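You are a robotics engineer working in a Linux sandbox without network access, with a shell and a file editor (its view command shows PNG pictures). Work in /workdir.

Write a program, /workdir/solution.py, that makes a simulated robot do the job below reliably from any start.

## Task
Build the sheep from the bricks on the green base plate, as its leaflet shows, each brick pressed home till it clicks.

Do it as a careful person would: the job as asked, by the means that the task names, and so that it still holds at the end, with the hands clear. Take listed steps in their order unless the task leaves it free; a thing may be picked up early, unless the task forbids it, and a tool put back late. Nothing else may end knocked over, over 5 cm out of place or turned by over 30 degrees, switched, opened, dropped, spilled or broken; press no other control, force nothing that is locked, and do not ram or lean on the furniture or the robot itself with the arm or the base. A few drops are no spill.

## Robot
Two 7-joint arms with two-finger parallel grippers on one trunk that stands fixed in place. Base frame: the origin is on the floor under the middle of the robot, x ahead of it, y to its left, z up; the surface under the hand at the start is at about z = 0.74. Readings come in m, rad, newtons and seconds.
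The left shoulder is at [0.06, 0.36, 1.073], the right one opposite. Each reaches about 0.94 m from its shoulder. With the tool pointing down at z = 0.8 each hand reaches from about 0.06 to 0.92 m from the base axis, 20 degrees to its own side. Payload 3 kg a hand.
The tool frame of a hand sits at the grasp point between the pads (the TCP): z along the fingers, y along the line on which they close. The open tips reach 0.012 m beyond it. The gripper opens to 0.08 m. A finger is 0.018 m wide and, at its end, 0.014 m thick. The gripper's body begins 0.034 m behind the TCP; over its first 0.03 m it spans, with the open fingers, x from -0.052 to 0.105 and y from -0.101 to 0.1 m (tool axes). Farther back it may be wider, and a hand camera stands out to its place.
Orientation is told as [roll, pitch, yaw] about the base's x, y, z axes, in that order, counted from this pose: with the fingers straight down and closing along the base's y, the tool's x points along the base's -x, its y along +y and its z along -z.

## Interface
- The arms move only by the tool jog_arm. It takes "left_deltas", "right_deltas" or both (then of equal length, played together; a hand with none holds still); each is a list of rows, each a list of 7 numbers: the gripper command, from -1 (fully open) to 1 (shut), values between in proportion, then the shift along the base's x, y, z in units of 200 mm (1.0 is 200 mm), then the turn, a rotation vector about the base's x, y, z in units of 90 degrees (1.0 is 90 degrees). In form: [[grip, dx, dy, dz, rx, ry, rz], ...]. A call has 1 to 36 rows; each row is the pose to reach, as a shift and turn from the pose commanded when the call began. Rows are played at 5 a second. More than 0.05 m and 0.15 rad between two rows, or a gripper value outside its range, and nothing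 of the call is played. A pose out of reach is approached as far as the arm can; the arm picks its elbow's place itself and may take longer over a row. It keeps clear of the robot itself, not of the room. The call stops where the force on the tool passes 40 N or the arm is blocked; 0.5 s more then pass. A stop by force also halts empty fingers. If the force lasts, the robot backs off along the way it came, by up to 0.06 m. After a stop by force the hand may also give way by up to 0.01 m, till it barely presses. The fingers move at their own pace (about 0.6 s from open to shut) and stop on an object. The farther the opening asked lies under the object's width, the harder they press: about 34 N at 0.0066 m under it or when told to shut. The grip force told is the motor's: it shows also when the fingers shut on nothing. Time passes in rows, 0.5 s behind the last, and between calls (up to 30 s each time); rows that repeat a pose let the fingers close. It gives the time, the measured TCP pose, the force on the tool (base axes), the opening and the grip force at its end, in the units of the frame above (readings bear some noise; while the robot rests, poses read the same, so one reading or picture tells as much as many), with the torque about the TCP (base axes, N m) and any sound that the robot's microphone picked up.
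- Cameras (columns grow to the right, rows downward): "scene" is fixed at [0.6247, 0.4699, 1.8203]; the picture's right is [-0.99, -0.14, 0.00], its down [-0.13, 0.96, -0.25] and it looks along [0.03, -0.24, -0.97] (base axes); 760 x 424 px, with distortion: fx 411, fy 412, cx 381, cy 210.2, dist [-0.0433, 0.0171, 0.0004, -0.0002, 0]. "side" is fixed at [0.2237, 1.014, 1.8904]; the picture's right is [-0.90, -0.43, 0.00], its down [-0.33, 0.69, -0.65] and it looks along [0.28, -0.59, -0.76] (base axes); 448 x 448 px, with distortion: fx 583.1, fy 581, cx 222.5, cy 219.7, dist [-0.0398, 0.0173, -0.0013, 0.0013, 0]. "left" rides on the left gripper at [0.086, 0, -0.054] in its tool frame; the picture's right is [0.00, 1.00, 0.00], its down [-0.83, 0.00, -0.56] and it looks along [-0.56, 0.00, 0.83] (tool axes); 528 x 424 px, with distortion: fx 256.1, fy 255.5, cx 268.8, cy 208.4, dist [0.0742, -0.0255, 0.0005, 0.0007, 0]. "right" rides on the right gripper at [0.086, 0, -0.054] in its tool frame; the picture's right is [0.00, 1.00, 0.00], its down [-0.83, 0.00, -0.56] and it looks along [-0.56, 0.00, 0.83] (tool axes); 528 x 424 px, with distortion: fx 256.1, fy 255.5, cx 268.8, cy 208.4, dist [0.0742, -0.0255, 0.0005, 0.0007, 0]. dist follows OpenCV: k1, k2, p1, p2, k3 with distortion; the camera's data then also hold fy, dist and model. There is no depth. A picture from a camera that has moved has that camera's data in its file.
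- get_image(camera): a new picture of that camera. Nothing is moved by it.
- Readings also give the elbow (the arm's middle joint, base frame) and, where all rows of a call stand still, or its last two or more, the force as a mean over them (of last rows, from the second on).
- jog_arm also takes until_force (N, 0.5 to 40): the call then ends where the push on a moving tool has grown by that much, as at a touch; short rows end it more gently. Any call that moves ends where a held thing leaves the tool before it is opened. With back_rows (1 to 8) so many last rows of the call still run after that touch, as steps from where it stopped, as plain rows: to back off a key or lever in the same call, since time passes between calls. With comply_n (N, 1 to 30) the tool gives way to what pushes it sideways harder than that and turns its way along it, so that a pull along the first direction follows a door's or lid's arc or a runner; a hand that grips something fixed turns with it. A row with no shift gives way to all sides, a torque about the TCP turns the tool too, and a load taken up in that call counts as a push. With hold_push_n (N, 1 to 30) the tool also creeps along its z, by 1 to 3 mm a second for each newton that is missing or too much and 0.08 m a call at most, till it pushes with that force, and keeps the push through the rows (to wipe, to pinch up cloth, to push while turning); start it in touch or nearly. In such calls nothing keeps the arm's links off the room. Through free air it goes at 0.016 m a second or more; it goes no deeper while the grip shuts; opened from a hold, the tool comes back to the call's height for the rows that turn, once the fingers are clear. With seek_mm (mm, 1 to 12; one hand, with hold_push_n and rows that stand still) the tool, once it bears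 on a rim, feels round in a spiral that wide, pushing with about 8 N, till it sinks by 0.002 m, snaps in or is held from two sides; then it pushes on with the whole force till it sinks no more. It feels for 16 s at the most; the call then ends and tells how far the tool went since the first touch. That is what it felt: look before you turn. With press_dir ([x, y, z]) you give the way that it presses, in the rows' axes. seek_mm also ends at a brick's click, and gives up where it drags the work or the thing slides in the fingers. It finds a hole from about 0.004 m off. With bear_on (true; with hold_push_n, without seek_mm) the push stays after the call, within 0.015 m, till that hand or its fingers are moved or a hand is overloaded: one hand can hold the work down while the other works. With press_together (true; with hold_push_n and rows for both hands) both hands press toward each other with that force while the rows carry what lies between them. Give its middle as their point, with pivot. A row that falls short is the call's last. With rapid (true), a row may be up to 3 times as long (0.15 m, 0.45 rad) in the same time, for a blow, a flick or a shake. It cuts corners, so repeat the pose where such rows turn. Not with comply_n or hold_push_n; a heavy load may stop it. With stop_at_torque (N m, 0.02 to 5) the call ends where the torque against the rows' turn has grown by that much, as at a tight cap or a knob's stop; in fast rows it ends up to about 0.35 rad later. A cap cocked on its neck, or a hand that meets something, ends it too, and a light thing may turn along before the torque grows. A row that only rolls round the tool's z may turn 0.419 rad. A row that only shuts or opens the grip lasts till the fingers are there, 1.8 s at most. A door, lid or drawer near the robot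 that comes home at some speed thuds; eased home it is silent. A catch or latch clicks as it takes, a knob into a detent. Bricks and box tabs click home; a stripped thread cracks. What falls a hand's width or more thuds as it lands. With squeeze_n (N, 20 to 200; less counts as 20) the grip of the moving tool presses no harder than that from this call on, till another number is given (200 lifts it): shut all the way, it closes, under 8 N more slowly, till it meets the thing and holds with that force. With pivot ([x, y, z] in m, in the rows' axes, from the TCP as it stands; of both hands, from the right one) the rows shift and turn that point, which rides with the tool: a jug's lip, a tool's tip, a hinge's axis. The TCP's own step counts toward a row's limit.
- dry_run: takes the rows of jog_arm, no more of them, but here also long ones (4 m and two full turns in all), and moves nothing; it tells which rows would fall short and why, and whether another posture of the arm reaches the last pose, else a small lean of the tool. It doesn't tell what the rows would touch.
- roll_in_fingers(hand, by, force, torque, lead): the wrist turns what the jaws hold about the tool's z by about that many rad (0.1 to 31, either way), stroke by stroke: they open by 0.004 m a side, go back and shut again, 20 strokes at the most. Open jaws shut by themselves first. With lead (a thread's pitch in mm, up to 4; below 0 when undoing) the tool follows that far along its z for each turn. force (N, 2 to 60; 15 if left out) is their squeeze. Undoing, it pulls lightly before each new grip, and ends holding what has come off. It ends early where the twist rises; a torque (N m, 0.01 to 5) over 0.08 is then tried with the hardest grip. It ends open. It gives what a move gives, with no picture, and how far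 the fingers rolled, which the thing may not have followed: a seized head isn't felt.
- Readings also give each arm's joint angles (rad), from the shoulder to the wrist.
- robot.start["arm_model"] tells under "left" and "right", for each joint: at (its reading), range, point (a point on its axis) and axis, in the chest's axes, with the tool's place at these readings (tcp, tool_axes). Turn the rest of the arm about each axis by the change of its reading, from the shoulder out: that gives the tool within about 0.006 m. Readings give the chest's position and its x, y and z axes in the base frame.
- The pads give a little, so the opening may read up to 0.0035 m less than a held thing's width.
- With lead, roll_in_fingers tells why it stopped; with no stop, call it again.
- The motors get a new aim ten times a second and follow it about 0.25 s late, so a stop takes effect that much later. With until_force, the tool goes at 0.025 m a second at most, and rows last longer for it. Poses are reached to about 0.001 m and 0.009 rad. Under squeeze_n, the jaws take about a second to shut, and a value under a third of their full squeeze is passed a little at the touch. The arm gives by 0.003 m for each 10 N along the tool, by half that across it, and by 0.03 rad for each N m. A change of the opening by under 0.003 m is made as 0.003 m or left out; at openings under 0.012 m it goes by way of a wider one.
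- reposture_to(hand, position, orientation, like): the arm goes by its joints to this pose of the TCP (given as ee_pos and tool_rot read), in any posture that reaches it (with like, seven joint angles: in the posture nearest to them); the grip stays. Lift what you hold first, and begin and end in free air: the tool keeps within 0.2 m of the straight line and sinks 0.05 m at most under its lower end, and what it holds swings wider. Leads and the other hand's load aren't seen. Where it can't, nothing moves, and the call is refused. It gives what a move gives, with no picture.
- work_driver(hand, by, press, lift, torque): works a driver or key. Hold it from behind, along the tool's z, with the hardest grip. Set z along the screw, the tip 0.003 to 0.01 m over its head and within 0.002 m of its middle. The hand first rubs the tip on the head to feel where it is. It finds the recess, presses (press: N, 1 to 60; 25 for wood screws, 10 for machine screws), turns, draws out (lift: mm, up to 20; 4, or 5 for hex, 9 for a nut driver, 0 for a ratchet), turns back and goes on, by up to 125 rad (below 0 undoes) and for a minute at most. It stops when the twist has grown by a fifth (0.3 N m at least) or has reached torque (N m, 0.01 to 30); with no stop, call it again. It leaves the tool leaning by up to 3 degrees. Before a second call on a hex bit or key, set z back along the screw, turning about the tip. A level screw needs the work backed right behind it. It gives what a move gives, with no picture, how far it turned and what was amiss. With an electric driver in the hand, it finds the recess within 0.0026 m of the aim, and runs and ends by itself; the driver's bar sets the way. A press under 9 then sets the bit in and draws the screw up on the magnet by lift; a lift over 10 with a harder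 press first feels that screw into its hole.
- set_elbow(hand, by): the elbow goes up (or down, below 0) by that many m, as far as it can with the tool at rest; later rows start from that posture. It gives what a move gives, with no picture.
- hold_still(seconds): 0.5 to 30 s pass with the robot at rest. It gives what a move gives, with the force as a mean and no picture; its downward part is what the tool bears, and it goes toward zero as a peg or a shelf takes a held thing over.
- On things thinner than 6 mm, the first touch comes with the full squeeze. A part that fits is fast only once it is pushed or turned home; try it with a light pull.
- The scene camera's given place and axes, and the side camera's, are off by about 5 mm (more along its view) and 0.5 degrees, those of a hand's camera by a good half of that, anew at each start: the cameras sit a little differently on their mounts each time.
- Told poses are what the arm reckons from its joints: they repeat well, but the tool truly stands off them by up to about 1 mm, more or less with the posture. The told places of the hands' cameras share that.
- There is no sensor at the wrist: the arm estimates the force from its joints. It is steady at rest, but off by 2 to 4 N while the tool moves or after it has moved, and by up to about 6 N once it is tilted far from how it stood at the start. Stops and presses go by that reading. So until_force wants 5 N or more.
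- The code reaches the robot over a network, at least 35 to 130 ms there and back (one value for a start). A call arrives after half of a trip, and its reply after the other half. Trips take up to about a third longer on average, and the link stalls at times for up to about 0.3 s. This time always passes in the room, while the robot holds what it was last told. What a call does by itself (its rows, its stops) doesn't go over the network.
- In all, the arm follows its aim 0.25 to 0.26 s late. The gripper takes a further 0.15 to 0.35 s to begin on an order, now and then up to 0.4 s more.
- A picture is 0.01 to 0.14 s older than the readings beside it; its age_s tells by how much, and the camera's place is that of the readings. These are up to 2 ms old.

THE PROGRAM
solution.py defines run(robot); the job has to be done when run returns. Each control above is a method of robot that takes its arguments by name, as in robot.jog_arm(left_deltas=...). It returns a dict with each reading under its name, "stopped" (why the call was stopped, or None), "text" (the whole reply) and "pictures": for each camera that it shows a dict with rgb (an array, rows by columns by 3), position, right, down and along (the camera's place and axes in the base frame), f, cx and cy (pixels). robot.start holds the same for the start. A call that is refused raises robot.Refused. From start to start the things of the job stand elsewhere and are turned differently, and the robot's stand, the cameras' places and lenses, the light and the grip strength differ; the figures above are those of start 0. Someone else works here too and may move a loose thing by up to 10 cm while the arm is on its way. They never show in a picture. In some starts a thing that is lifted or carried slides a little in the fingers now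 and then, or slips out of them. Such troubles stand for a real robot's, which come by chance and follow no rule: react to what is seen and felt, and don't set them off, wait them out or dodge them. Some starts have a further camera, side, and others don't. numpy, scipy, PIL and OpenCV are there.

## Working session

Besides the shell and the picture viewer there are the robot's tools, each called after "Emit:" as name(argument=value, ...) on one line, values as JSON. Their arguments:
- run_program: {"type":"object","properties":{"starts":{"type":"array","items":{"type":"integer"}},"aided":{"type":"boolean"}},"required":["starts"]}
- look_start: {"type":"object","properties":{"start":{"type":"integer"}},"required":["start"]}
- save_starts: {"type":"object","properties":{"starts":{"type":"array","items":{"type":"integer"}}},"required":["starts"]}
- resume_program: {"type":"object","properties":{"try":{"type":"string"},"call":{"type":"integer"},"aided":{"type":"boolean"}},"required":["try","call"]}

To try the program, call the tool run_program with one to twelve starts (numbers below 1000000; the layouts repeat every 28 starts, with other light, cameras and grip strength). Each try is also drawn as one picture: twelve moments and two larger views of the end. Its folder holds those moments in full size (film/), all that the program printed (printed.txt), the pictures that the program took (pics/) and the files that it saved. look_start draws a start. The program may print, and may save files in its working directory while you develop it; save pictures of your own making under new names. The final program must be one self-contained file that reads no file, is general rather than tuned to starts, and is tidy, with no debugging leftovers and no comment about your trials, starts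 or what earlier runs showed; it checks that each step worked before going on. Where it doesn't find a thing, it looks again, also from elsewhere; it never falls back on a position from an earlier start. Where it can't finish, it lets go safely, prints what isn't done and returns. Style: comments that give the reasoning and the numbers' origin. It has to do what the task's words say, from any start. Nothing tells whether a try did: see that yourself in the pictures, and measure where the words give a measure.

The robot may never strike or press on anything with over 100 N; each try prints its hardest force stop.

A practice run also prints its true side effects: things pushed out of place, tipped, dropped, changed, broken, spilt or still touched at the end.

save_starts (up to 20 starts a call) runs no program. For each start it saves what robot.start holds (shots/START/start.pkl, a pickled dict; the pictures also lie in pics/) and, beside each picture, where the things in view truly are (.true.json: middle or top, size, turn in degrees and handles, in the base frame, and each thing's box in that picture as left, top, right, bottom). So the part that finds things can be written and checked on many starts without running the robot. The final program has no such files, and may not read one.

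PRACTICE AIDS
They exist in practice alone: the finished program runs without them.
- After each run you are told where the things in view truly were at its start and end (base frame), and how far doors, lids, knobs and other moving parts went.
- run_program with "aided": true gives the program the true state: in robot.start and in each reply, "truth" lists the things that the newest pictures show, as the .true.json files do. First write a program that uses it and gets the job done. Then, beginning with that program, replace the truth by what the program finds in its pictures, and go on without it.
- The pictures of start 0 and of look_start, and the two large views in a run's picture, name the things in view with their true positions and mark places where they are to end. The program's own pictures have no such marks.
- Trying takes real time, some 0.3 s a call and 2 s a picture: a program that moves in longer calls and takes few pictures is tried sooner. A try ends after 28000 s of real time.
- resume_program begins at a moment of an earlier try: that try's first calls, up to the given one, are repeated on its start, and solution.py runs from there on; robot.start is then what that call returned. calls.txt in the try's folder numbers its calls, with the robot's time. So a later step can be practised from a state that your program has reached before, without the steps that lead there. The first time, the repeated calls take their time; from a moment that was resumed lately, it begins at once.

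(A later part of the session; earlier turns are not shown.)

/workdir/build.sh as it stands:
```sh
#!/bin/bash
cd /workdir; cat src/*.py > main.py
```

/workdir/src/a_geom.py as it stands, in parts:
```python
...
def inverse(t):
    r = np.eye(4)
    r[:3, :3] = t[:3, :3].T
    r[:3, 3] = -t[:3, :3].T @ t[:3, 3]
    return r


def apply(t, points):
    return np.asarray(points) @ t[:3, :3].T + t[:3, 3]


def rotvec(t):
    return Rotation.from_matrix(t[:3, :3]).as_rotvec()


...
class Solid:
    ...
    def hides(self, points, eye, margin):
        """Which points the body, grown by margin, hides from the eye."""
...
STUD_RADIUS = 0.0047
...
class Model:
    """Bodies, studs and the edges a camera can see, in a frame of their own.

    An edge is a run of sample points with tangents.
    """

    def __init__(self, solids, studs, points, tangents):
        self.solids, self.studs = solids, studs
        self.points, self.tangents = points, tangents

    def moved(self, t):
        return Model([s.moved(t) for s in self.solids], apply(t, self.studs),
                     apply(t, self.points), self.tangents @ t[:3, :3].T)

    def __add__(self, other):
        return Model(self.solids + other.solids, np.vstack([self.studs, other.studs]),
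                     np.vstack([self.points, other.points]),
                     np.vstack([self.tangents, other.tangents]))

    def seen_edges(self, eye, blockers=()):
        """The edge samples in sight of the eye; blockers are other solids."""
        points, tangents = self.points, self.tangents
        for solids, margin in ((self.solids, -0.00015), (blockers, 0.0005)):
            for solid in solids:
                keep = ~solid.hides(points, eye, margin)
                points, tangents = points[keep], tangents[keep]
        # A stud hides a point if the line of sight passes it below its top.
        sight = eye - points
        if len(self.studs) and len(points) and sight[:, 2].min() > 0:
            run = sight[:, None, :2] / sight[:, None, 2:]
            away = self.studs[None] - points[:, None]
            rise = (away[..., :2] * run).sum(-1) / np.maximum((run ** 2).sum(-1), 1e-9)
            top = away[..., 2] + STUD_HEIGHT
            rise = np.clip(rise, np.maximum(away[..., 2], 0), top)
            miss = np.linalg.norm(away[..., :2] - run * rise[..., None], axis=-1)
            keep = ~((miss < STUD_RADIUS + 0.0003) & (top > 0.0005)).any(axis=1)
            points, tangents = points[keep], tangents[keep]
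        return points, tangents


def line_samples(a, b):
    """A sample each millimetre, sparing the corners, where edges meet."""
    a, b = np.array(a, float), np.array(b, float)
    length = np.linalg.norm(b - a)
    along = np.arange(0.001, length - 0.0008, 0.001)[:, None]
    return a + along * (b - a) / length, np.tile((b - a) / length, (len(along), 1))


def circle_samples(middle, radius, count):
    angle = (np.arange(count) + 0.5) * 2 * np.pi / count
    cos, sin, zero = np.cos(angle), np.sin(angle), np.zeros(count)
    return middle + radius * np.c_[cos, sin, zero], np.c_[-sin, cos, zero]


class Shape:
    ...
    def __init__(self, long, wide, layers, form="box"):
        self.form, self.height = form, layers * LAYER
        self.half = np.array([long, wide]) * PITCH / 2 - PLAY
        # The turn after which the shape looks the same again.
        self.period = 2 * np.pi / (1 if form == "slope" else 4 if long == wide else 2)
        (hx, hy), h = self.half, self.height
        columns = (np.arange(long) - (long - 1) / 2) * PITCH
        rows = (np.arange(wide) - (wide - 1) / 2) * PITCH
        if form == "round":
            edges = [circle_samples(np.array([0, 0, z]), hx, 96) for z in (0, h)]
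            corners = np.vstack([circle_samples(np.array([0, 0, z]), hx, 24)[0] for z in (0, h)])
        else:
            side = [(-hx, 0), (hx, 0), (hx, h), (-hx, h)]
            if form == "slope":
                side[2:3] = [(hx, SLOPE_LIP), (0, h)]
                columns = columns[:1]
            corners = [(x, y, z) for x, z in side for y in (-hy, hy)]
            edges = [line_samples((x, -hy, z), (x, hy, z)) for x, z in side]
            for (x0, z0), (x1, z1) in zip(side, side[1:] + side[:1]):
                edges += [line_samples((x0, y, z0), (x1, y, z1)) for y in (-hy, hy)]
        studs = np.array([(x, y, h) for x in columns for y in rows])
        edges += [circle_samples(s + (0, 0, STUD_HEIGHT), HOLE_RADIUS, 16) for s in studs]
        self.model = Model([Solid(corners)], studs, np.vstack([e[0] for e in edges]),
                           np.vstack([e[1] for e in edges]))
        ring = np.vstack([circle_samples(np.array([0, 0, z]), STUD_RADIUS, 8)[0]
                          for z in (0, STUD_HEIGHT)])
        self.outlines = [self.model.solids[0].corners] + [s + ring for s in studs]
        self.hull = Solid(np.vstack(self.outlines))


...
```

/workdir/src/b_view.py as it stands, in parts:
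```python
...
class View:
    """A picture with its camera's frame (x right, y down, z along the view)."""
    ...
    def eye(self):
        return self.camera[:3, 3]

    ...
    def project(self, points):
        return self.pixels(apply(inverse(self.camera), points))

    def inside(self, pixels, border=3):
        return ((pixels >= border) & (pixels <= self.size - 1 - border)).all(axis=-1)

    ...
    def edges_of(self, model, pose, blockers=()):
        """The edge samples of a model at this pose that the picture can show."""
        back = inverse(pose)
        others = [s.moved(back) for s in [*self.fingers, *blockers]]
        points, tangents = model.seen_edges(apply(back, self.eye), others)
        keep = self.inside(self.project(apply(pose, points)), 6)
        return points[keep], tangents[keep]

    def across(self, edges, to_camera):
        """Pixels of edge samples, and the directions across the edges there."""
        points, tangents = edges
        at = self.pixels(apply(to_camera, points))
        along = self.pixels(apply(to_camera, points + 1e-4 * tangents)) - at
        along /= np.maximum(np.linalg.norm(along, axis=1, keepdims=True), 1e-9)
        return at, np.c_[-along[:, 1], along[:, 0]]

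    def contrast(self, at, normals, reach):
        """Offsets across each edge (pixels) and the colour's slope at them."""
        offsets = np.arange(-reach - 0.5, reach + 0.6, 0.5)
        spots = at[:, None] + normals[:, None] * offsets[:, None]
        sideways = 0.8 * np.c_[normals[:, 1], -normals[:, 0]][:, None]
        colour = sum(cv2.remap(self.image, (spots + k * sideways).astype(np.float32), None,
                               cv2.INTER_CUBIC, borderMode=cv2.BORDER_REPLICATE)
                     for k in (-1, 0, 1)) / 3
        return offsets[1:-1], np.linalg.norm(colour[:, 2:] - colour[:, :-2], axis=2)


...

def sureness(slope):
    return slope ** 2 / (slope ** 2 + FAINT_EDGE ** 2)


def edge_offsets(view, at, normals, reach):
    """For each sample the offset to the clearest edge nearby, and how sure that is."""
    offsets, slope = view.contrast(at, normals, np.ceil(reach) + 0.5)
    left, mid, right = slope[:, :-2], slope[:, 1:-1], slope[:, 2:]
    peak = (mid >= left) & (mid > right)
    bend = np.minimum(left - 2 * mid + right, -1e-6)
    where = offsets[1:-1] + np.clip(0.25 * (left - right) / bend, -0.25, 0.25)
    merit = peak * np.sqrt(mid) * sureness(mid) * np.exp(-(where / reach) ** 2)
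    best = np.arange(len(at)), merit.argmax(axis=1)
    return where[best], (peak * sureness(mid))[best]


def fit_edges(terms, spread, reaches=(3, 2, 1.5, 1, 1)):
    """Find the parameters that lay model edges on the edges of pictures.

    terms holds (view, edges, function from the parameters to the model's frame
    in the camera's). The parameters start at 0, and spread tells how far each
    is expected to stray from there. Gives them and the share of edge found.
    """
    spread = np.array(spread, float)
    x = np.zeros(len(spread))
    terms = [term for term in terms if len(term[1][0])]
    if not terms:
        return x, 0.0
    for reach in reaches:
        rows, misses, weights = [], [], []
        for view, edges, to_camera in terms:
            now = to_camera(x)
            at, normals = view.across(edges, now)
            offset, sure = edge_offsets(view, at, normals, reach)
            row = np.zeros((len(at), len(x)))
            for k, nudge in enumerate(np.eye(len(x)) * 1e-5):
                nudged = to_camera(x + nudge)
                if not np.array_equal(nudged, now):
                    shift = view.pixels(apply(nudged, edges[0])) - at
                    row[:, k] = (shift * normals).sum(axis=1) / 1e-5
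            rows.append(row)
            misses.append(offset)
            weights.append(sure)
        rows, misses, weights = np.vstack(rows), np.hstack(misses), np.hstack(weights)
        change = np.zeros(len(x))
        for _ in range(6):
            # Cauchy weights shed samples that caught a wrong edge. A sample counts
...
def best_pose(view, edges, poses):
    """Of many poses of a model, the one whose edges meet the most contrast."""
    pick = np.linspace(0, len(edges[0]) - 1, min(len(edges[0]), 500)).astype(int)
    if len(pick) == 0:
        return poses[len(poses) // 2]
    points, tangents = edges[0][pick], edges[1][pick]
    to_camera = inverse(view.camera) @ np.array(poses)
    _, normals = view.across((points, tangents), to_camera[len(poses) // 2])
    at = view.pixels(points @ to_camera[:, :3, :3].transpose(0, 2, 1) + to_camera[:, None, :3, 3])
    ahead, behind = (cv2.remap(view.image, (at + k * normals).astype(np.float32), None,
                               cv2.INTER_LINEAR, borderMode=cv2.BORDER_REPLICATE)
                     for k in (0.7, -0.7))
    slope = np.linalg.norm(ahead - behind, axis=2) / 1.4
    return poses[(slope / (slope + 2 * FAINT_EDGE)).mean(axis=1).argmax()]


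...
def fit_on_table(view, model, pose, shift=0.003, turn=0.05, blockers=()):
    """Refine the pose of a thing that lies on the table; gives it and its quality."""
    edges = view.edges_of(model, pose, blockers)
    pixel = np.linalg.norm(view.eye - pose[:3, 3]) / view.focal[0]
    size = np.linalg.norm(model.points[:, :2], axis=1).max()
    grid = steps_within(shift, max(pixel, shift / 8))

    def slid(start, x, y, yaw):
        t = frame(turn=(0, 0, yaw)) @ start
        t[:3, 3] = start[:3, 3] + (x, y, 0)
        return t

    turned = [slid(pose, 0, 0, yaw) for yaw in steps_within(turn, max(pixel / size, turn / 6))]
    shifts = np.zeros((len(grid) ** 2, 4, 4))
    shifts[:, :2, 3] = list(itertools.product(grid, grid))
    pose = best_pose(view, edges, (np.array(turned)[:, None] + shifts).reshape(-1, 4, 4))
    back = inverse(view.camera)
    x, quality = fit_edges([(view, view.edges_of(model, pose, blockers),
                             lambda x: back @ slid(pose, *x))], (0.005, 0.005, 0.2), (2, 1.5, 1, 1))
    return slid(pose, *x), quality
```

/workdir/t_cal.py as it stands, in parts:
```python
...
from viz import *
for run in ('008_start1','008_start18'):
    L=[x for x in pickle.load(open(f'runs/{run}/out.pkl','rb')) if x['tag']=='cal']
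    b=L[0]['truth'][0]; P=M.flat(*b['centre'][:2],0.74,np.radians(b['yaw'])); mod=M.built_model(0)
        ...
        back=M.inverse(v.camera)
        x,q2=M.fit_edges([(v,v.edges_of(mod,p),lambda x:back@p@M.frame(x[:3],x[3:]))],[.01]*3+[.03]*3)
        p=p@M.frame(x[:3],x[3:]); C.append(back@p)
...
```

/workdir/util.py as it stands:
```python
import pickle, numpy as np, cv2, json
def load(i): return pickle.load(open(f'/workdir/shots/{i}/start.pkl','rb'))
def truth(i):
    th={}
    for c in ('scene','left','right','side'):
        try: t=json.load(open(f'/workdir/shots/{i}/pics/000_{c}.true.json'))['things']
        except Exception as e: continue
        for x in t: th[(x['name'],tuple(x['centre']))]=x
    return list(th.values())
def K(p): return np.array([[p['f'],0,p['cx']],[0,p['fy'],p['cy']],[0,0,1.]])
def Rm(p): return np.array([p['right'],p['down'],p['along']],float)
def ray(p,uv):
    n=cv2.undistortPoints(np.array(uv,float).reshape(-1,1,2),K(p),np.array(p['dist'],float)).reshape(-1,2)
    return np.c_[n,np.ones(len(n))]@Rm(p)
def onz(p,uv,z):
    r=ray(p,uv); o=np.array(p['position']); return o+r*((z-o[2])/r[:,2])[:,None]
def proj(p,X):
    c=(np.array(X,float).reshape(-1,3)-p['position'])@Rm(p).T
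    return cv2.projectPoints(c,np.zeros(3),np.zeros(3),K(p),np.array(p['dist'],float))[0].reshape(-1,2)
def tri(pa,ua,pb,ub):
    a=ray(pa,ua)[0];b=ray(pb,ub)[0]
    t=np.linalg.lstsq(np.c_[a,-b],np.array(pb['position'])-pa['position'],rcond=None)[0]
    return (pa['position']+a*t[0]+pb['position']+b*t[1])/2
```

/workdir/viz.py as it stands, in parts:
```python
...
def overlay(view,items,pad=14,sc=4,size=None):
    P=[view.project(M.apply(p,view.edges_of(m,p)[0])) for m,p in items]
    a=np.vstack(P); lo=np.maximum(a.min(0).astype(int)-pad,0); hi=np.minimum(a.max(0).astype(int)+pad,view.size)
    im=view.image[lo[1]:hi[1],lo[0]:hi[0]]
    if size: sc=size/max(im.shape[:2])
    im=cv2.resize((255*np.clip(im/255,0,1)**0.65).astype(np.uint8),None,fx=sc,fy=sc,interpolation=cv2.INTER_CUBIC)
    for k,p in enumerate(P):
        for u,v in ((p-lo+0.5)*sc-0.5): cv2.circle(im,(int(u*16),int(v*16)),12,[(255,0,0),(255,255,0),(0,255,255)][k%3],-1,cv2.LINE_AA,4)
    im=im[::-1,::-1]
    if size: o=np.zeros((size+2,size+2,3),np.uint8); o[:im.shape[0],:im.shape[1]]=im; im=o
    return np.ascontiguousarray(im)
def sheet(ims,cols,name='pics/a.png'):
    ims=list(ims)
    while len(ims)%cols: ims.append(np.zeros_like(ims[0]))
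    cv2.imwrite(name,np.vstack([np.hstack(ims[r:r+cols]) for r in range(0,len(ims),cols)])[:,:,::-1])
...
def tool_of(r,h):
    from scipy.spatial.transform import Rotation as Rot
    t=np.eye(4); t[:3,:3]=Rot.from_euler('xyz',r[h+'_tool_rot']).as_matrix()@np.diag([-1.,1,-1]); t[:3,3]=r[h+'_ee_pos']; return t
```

View /workdir/pics/a.png

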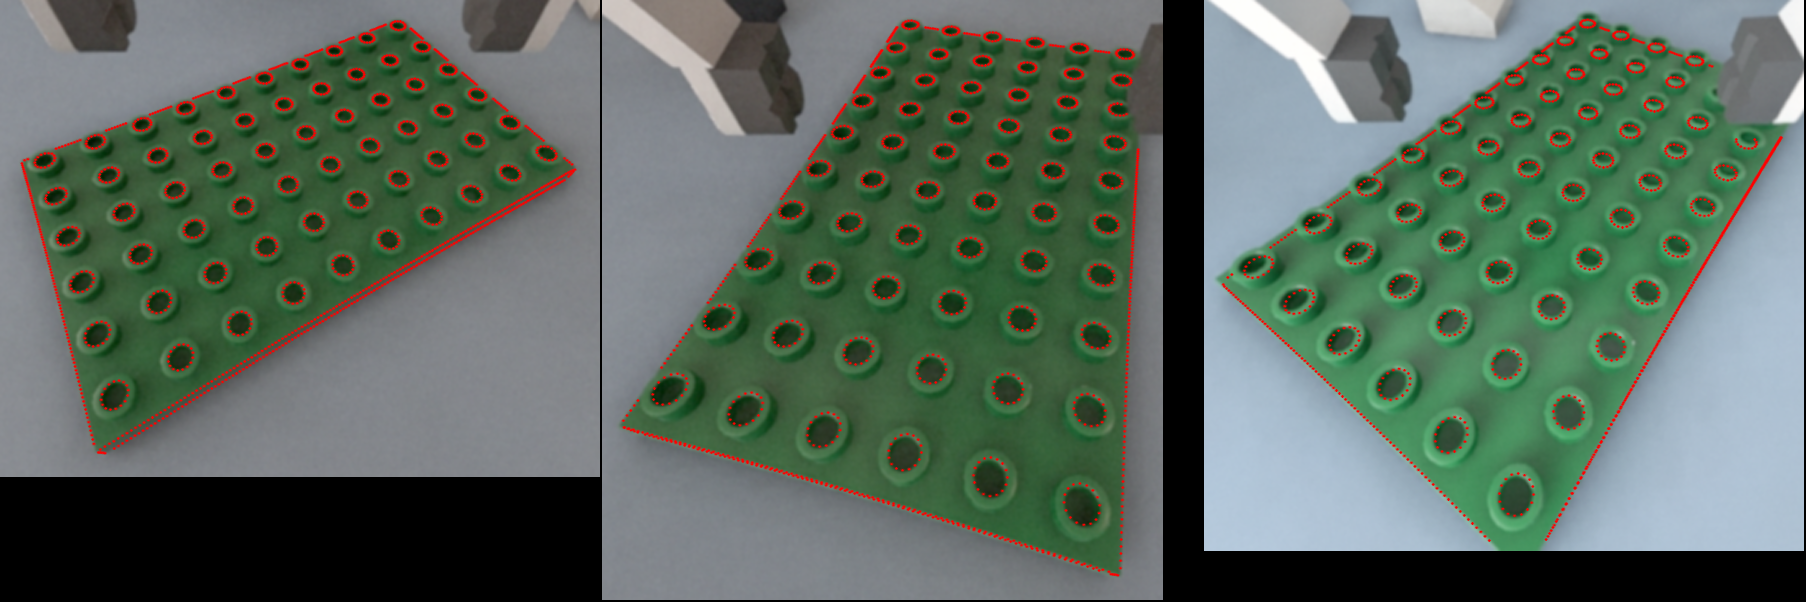

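```bash
cd /workdir; python3 - <<'E'
from util import *; import main as M; from viz import *
for h in ('left','right'):
    A=[]
    for i in range(32):
        s=load(i); v=M.View(s['pictures'][h]); m=s['arm_model'][h]
        t=np.eye(4); t[:3,:3]=np.array(m['tool_axes']).T; t[:3,3]=np.array(m['tcp'])+[0,0,1.073]
        a=M.inverse(tool_of(s,h))@v.told; b=M.inverse(t)@v.told
        A.append(np.r_[a[:3,3]*1000,np.degrees(M.rotvec(a)),b[:3,3]*1000,np.degrees(M.rotvec(b))])
    A=np.array(A); print(h,A.mean(0).round(2),A.std(0).round(2)); print(a.round(4))
E
python3 - <<'E'
import re
s=open('/workdir/src/a_geom.py').read()
s=s.replace('''    An edge is a run of sample points with tangents.
    """

    def __init__(self, solids, studs, points, tangents):
        self.solids, self.studs = solids, studs
        self.points, self.tangents = points, tangents

    def moved(self, t):
        return Model([s.moved(t) for s in self.solids], apply(t, self.studs),
                     apply(t, self.points), self.tangents @ t[:3, :3].T)

    def __add__(self, other):
        return Model(self.solids + other.solids, np.vstack([self.studs, other.studs]),
                     np.vstack([self.points, other.points]),
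                     np.vstack([self.tangents, other.tangents]))
''','''    Each row of edges is one sample: its point, its tangent, and 1 if it lies on
    the rim of a stud's hole.
    """

    def __init__(self, solids, studs, edges):
        self.solids, self.studs, self.edges = solids, studs, edges

    def moved(self, t):
        edges = np.c_[apply(t, self.edges[:, :3]), self.edges[:, 3:6] @ t[:3, :3].T, self.edges[:, 6]]
        return Model([s.moved(t) for s in self.solids], apply(t, self.studs), edges)

    def __add__(self, other):
        return Model(self.solids + other.solids, np.vstack([self.studs, other.studs]),
                     np.vstack([self.edges, other.edges]))
''')
s=s.replace('''        points, tangents = self.points, self.tangents
        for solids''','''        edges = self.edges
        for solids''')
s=s.replace('''                keep = ~solid.hides(points, eye, margin)
                points, tangents = points[keep], tangents[keep]
''','''                edges = edges[~solid.hides(edges[:, :3], eye, margin)]
''')
s=s.replace("sight = eye - points\n        if len(self.studs) and len(points) and","sight = eye - edges[:, :3]\n        if len(self.studs) and len(edges) and")
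s=s.replace("self.studs[None] - points[:, None]","self.studs[None] - edges[:, None, :3]")
s=s.replace('''            keep = ~((miss < STUD_RADIUS + 0.0003) & (top > 0.0005)).any(axis=1)
            points, tangents = points[keep], tangents[keep]
        return points, tangents
''','''            edges = edges[~((miss < STUD_RADIUS + 0.0003) & (top > 0.0005)).any(axis=1)]
        return edges
''')
s=s.replace("return a + along * (b - a) / length, np.tile((b - a) / length, (len(along), 1))","return np.c_[a + along * (b - a) / length, np.tile([*(b - a) / length, 0], (len(along), 1))]")
s=s.replace("def circle_samples(middle, radius, count):","def circle_samples(middle, radius, count, hole=False):")
s=s.replace("return middle + radius * np.c_[cos, sin, zero], np.c_[-sin, cos, zero]","return np.c_[middle + radius * np.c_[cos, sin, zero], -sin, cos, zero, zero + hole]")
s=s.replace("np.array([0, 0, z])","(0, 0, z)").replace("hx, 24)[0]","hx, 24)[:, :3]").replace("STUD_RADIUS, 8)[0]","STUD_RADIUS, 8)[:, :3]").replace("HOLE_RADIUS, 16)","HOLE_RADIUS, 16, True)")
s=s.replace('''studs, np.vstack([e[0] for e in edges]),
                           np.vstack([e[1] for e in edges]))''','''studs, np.vstack(edges))''')
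open('/workdir/src/a_geom.py','w').write(s)
s=open('/workdir/src/b_view.py').read()
s=s.replace('''        points, tangents = model.seen_edges(apply(back, self.eye), others)
        keep = self.inside(self.project(apply(pose, points)), 6)
        return points[keep], tangents[keep]
''','''        edges = model.seen_edges(apply(back, self.eye), others)
        return edges[self.inside(self.project(apply(pose, edges[:, :3])), 6)]
''')
s=s.replace('''across the edges there."""
        points, tangents = edges
''','''across the edges there
        (outward on a circle seen from above)."""
        points, tangents = edges[:, :3], edges[:, 3:6]
''')
s=s.replace("def contrast(self, at, normals, reach):","def contrast(self, at, normals, holes, reach):")
s=s.replace("np.linalg.norm(colour[:, 2:] - colour[:, :-2], axis=2)","steepness(colour[:, 2:] - colour[:, :-2], holes[:, None])")
s=s.replace('''def sureness(slope):''','''def steepness(change, holes):
    """The size of a change of colour. A hole is darker than its rim, so there
    only a rise counts; that tells it from the stud's outer edge close by."""
    fits = (holes == 0) | (change.sum(axis=-1) > 0)
    return np.linalg.norm(change, axis=-1) * fits


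def sureness(slope):''')
s=s.replace("def edge_offsets(view, at, normals, reach):","def edge_offsets(view, at, normals, holes, reach):").replace("view.contrast(at, normals, np.ceil","view.contrast(at, normals, holes, np.ceil")
s=s.replace("if len(term[1][0])]","if len(term[1])]").replace("edge_offsets(view, at, normals, reach)","edge_offsets(view, at, normals, edges[:, 6], reach)").replace("apply(nudged, edges[0])","apply(nudged, edges[:, :3])")
s=s.replace('''    pick = np.linspace(0, len(edges[0]) - 1, min(len(edges[0]), 500)).astype(int)
    if len(pick) == 0:
        return poses[len(poses) // 2]
    points, tangents = edges[0][pick], edges[1][pick]
''','''    if len(edges) == 0:
        return poses[len(poses) // 2]
    edges = edges[np.random.default_rng(0).permutation(len(edges))[:400]]
    points = edges[:, :3]
''').replace("view.across((points, tangents), to_camera","view.across(edges, to_camera")
s=s.replace("np.linalg.norm(ahead - behind, axis=2) / 1.4","steepness(ahead - behind, edges[:, 6]) / 1.4").replace("model.points[:, :2]","model.edges[:, :2]")
open('/workdir/src/b_view.py','w').write(s)
s=open('/workdir/viz.py').read().replace("view.edges_of(m,p)[0]","view.edges_of(m,p)[:,:3]"); open('/workdir/viz.py','w').write(s)
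s=open('/workdir/t_cal.py').read().replace("[.01]*3+[.03]*3)","[.01]*3+[.01]*3,(5,5,4,4,3,3,2,1.5,1,1))"); open('/workdir/t_cal.py','w').write(s)
E
./build.sh; python3 t_cal.py
```

```text
left [ 8.619e+01 -3.000e-02 -5.450e+01 -2.681e+01 -2.681e+01  8.705e+01
  8.622e+01  1.000e-02 -5.452e+01 -2.681e+01 -2.681e+01  8.705e+01] [0.34 0.38 0.16 0.06 0.06 0.06 0.3  0.33 0.11 0.06 0.05 0.05]
[[ 1.600e-03 -8.257e-01 -5.641e-01  8.640e-02]
 [ 1.000e+00  1.000e-03  1.500e-03 -5.000e-04]
 [-7.000e-04 -5.642e-01  8.257e-01 -5.440e-02]
 [ 0.000e+00  0.000e+00  0.000e+00  1.000e+00]]
right [ 8.632e+01  3.000e-02 -5.412e+01 -2.682e+01 -2.681e+01  8.705e+01
  8.632e+01 -1.000e-02 -5.414e+01 -2.681e+01 -2.680e+01  8.705e+01] [1.07 0.89 0.16 0.06 0.06 0.06 1.05 0.9  0.14 0.06 0.05 0.05]
[[ 2.300e-03 -8.268e-01 -5.625e-01  8.750e-02]
 [ 1.000e+00  1.800e-03  1.500e-03  5.000e-04]
 [-2.000e-04 -5.625e-01  8.268e-01 -5.400e-02]
 [ 0.000e+00  0.000e+00  0.000e+00  1.000e+00]]
0.54 0.71 [-0.36  0.94  0.81] [-0.26  0.    0.34] mount told [ 0.0859 -0.0003 -0.0541]
0.5 0.65 [0.49 1.75 0.77] [-0.26  0.04  0.34] mount told [ 0.0862  0.0001 -0.0546]
0.62 0.64 [0.1  1.33 0.32] [-0.34  0.05  0.25] mount told [ 0.0859  0.0002 -0.0545]
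0.67 0.76 [0.85 1.56 0.64] [-0.27  0.03  0.4 ] mount told [ 0.0861  0.0005 -0.0546]
0.51 0.71 [1.09 0.52 0.89] [-0.    0.18  0.39] mount told [ 0.0863 -0.     -0.0545]
0.47 0.67 [0.34 0.05 1.  ] [ 0.09 -0.18  0.42] mount told [ 0.0863 -0.0002 -0.0545]
0.65 0.72 [-0.09  0.3   0.68] [-0.   -0.15  0.44] mount told [ 0.0865 -0.0003 -0.0543]
0.35 0.63 [1.25 1.15 0.97] [0.05 0.04 0.3 ] mount told [ 0.0863  0.0004 -0.0548]
2.308424711227417
mount [-1.14 -0.91  0.66] [-0.11  0.16  0.01] plate [ 0.56 -0.71 -0.08] 0.43
[[-0.05 -0.   -0.    0.38  0.13 -0.01]
 [ 0.15 -0.1  -0.04  0.01  0.28 -0.  ]
 [ 0.06  0.28 -0.49  0.1   0.41 -0.18]
 [ 0.02 -0.02  0.04 -0.03  0.28 -0.02]
 [-0.16  0.05  0.08  0.2   0.14  0.09]
 [-0.06 -0.01  0.19 -0.11  0.19  0.15]
 [ 0.23 -0.08  0.07  0.05  0.37  0.06]
 [-0.18 -0.12  0.16 -0.3   0.02 -0.08]]
0.29 0.64 [ 0.52 -1.11  2.88] [ 0.38 -0.01  0.43] mount told [ 0.0861 -0.0003 -0.0542]
0.18 0.65 [-2.07  0.29  3.07] [ 0.03 -0.32  0.35] mount told [ 0.0859  0.0002 -0.0545]
0.33 0.58 [-1.93 -0.18  2.98] [-0.04 -0.1   0.33] mount told [ 0.0859  0.0003 -0.0547]
0.34 0.67 [-0.43  0.17  3.93] [-0.09 -0.2   0.32] mount told [ 0.086   0.0004 -0.0548]
0.31 0.66 [-0.8   2.65  2.59] [-0.35  0.08  0.35] mount told [ 0.0866  0.0004 -0.0545]
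0.32 0.64 [1.62 2.02 2.88] [-0.06  0.24  0.42] mount told [ 0.0864 -0.0003 -0.0546]
0.31 0.66 [0.72 2.13 3.7 ] [-0.21  0.09  0.39] mount told [ 0.0868 -0.     -0.054 ]
0.26 0.3 [-4.06  2.13 -1.27] [-0.09 -0.62  0.41] mount told [ 0.0864  0.0004 -0.0543]
1.9649415016174316
mount [1.09 1.12 3.54] [ 0.33 -0.06 -0.02] plate [-0.96 -0.07 -0.39] 0.36
[[-0.2  -0.15  0.49  0.15  0.08  0.1 ]
 [-0.22  0.43  0.69 -0.01 -0.05 -0.05]
 [ 0.24  0.14  0.6  -0.48 -0.13 -0.11]
 [-0.08  0.61  0.69 -0.29 -0.27 -0.06]
 [ 0.56  0.27  0.21 -0.27 -0.01 -0.06]
 [ 0.19 -0.22  0.49  0.15  0.07  0.07]
 [-0.06  0.35  0.47  0.4  -0.25  0.06]
 [-0.43 -1.42 -3.64  0.73  0.08  0.05]]
```

```bash
cd /workdir; python3 - <<'E'
from util import *; import main as M; from viz import *
np.set_printoptions(suppress=True,linewidth=150)
L=pickle.load(open('runs/005_start0/out.pkl','rb'))
for c,p,r,_ in L:
    a=M.inverse(tool_of(r,c))@M.View(p).told; print(c,(a[:3,3]*1000).round(2),np.degrees(M.rotvec(a)).round(2))
L=pickle.load(open('runs/007_start15/out.pkl','rb'))
import collections; d=collections.defaultdict(list)
for x in L:
    if x['cam']=='left':
        a=M.inverse(tool_of(x['r'],'left'))@M.View(x['pic']).told; d[x['tag'].split()[0]].append(np.r_[a[:3,3]*1000,np.degrees(M.rotvec(a))])
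for k,v in d.items(): print(k,np.mean(v,0).round(2),np.std(v,0).round(2))
for i in range(8):
    s=load(i); print([( (M.inverse(tool_of(s,h))@M.View(s['pictures'][h]).told)[:3,3]*1000).round(1) for h in ('left','right')])
E
```

```text
right [ 86.58  -1.08 -54.78] [-26.86 -26.74  87.14]
right [ 86.49  -1.11 -54.83] [-26.86 -26.71  87.12]
left [ 85.89  -0.17 -54.27] [-26.89 -26.74  87.01]
right [ 86.44  -1.01 -54.75] [-26.86 -26.71  87.12]
left [ 85.75   0.15 -54.51] [-26.77 -26.77  87.02]
right [ 86.49  -1.11 -54.83] [-26.86 -26.71  87.12]
left [ 85.75   0.15 -54.51] [-26.77 -26.77  87.02]
right [ 86.49  -1.11 -54.83] [-26.86 -26.71  87.12]
left [ 86.51   0.02 -54.13] [-26.76 -26.84  86.95]
right [ 86.49  -1.11 -54.83] [-26.86 -26.71  87.12]
left [ 86.2   -0.06 -54.5 ] [-26.86 -26.71  87.02]
hover [ 86.66   0.04 -54.66 -26.84 -26.86  87.06] [0.17 0.24 0.23 0.04 0.05 0.04]
down [ 86.6   -0.03 -54.58 -26.84 -26.85  87.06] [0.25 0.24 0.19 0.06 0.05 0.04]
held [ 86.53  -0.02 -54.39 -26.84 -26.82  87.08] [0.2  0.3  0.2  0.04 0.05 0.03]
above [ 86.34   0.47 -54.63 -26.76 -26.86  87.04] [0.13 0.16 0.15 0.03 0.04 0.05]
in [ 86.37   0.38 -54.61 -26.77 -26.86  87.05] [0.16 0.18 0.14 0.04 0.04 0.03]
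after [ 86.36   0.35 -54.49 -26.77 -26.85  87.04] [0.16 0.15 0.21 0.04 0.04 0.03]
[array([ 86.1,   0.3, -54.5]), array([ 85.2,  -0.5, -54.2])]
[array([ 86.2,   0.2, -54.6]), array([ 85.4,  -0.5, -54.1])]
[array([ 86.2,  -0.4, -54.4]), array([ 87.4,   0.3, -54.1])]
[array([ 86.3,   0.4, -54.6]), array([ 84.6,  -0.1, -54.1])]
[array([ 85.9,   0. , -54.6]), array([ 86.4,  -1.5, -54.3])]
[array([ 86.2,  -0.4, -54.5]), array([ 87.3,  -0.2, -54.3])]
[array([ 86.3,   0.2, -54.5]), array([ 85.2,  -1. , -54.2])]
[array([ 86.5,   0.1, -54.1]), array([ 86.2,   1.4, -53.8])]
```

```bash
cd /workdir
python3 - <<'E'
from util import *; import main as M; from viz import *
ims=[]
for run in ('008_start1','008_start18'):
    ims+=[x['pic']['rgb'][::-1,::-1] for x in pickle.load(open(f'runs/{run}/out.pkl','rb')) if x['tag']=='survey']
sheet(ims,3)
# ortho views of all layouts from the scene camera
o=[]
X,Y=np.meshgrid(np.arange(1.2,0.2,-0.004),np.arange(0.95,-0.55,-0.004),indexing='ij')
for i in range(28):
    v=M.View(load(i)['pictures']['scene'])
    uv=v.project(np.stack([X,Y,0*X+0.74],-1).reshape(-1,3)).reshape(*X.shape,2).astype(np.float32)
    im=cv2.remap(v.image,uv,None,cv2.INTER_LINEAR).astype(np.uint8)
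    for t in truth(i): cv2.circle(im,(int((0.95-t['centre'][1])/0.004),int((1.2-t['centre'][0])/0.004)),2,(255,0,255),-1)
    for x in (0.8,1.0): im[int((1.2-x)/0.004),::3]=(255,255,0)
    cv2.putText(im,str(i),(2,15),0,0.5,(255,0,0),2); o.append(im[:190])
sheet(o,5,'pics/b.png')
E
```

```text
(no output)
```

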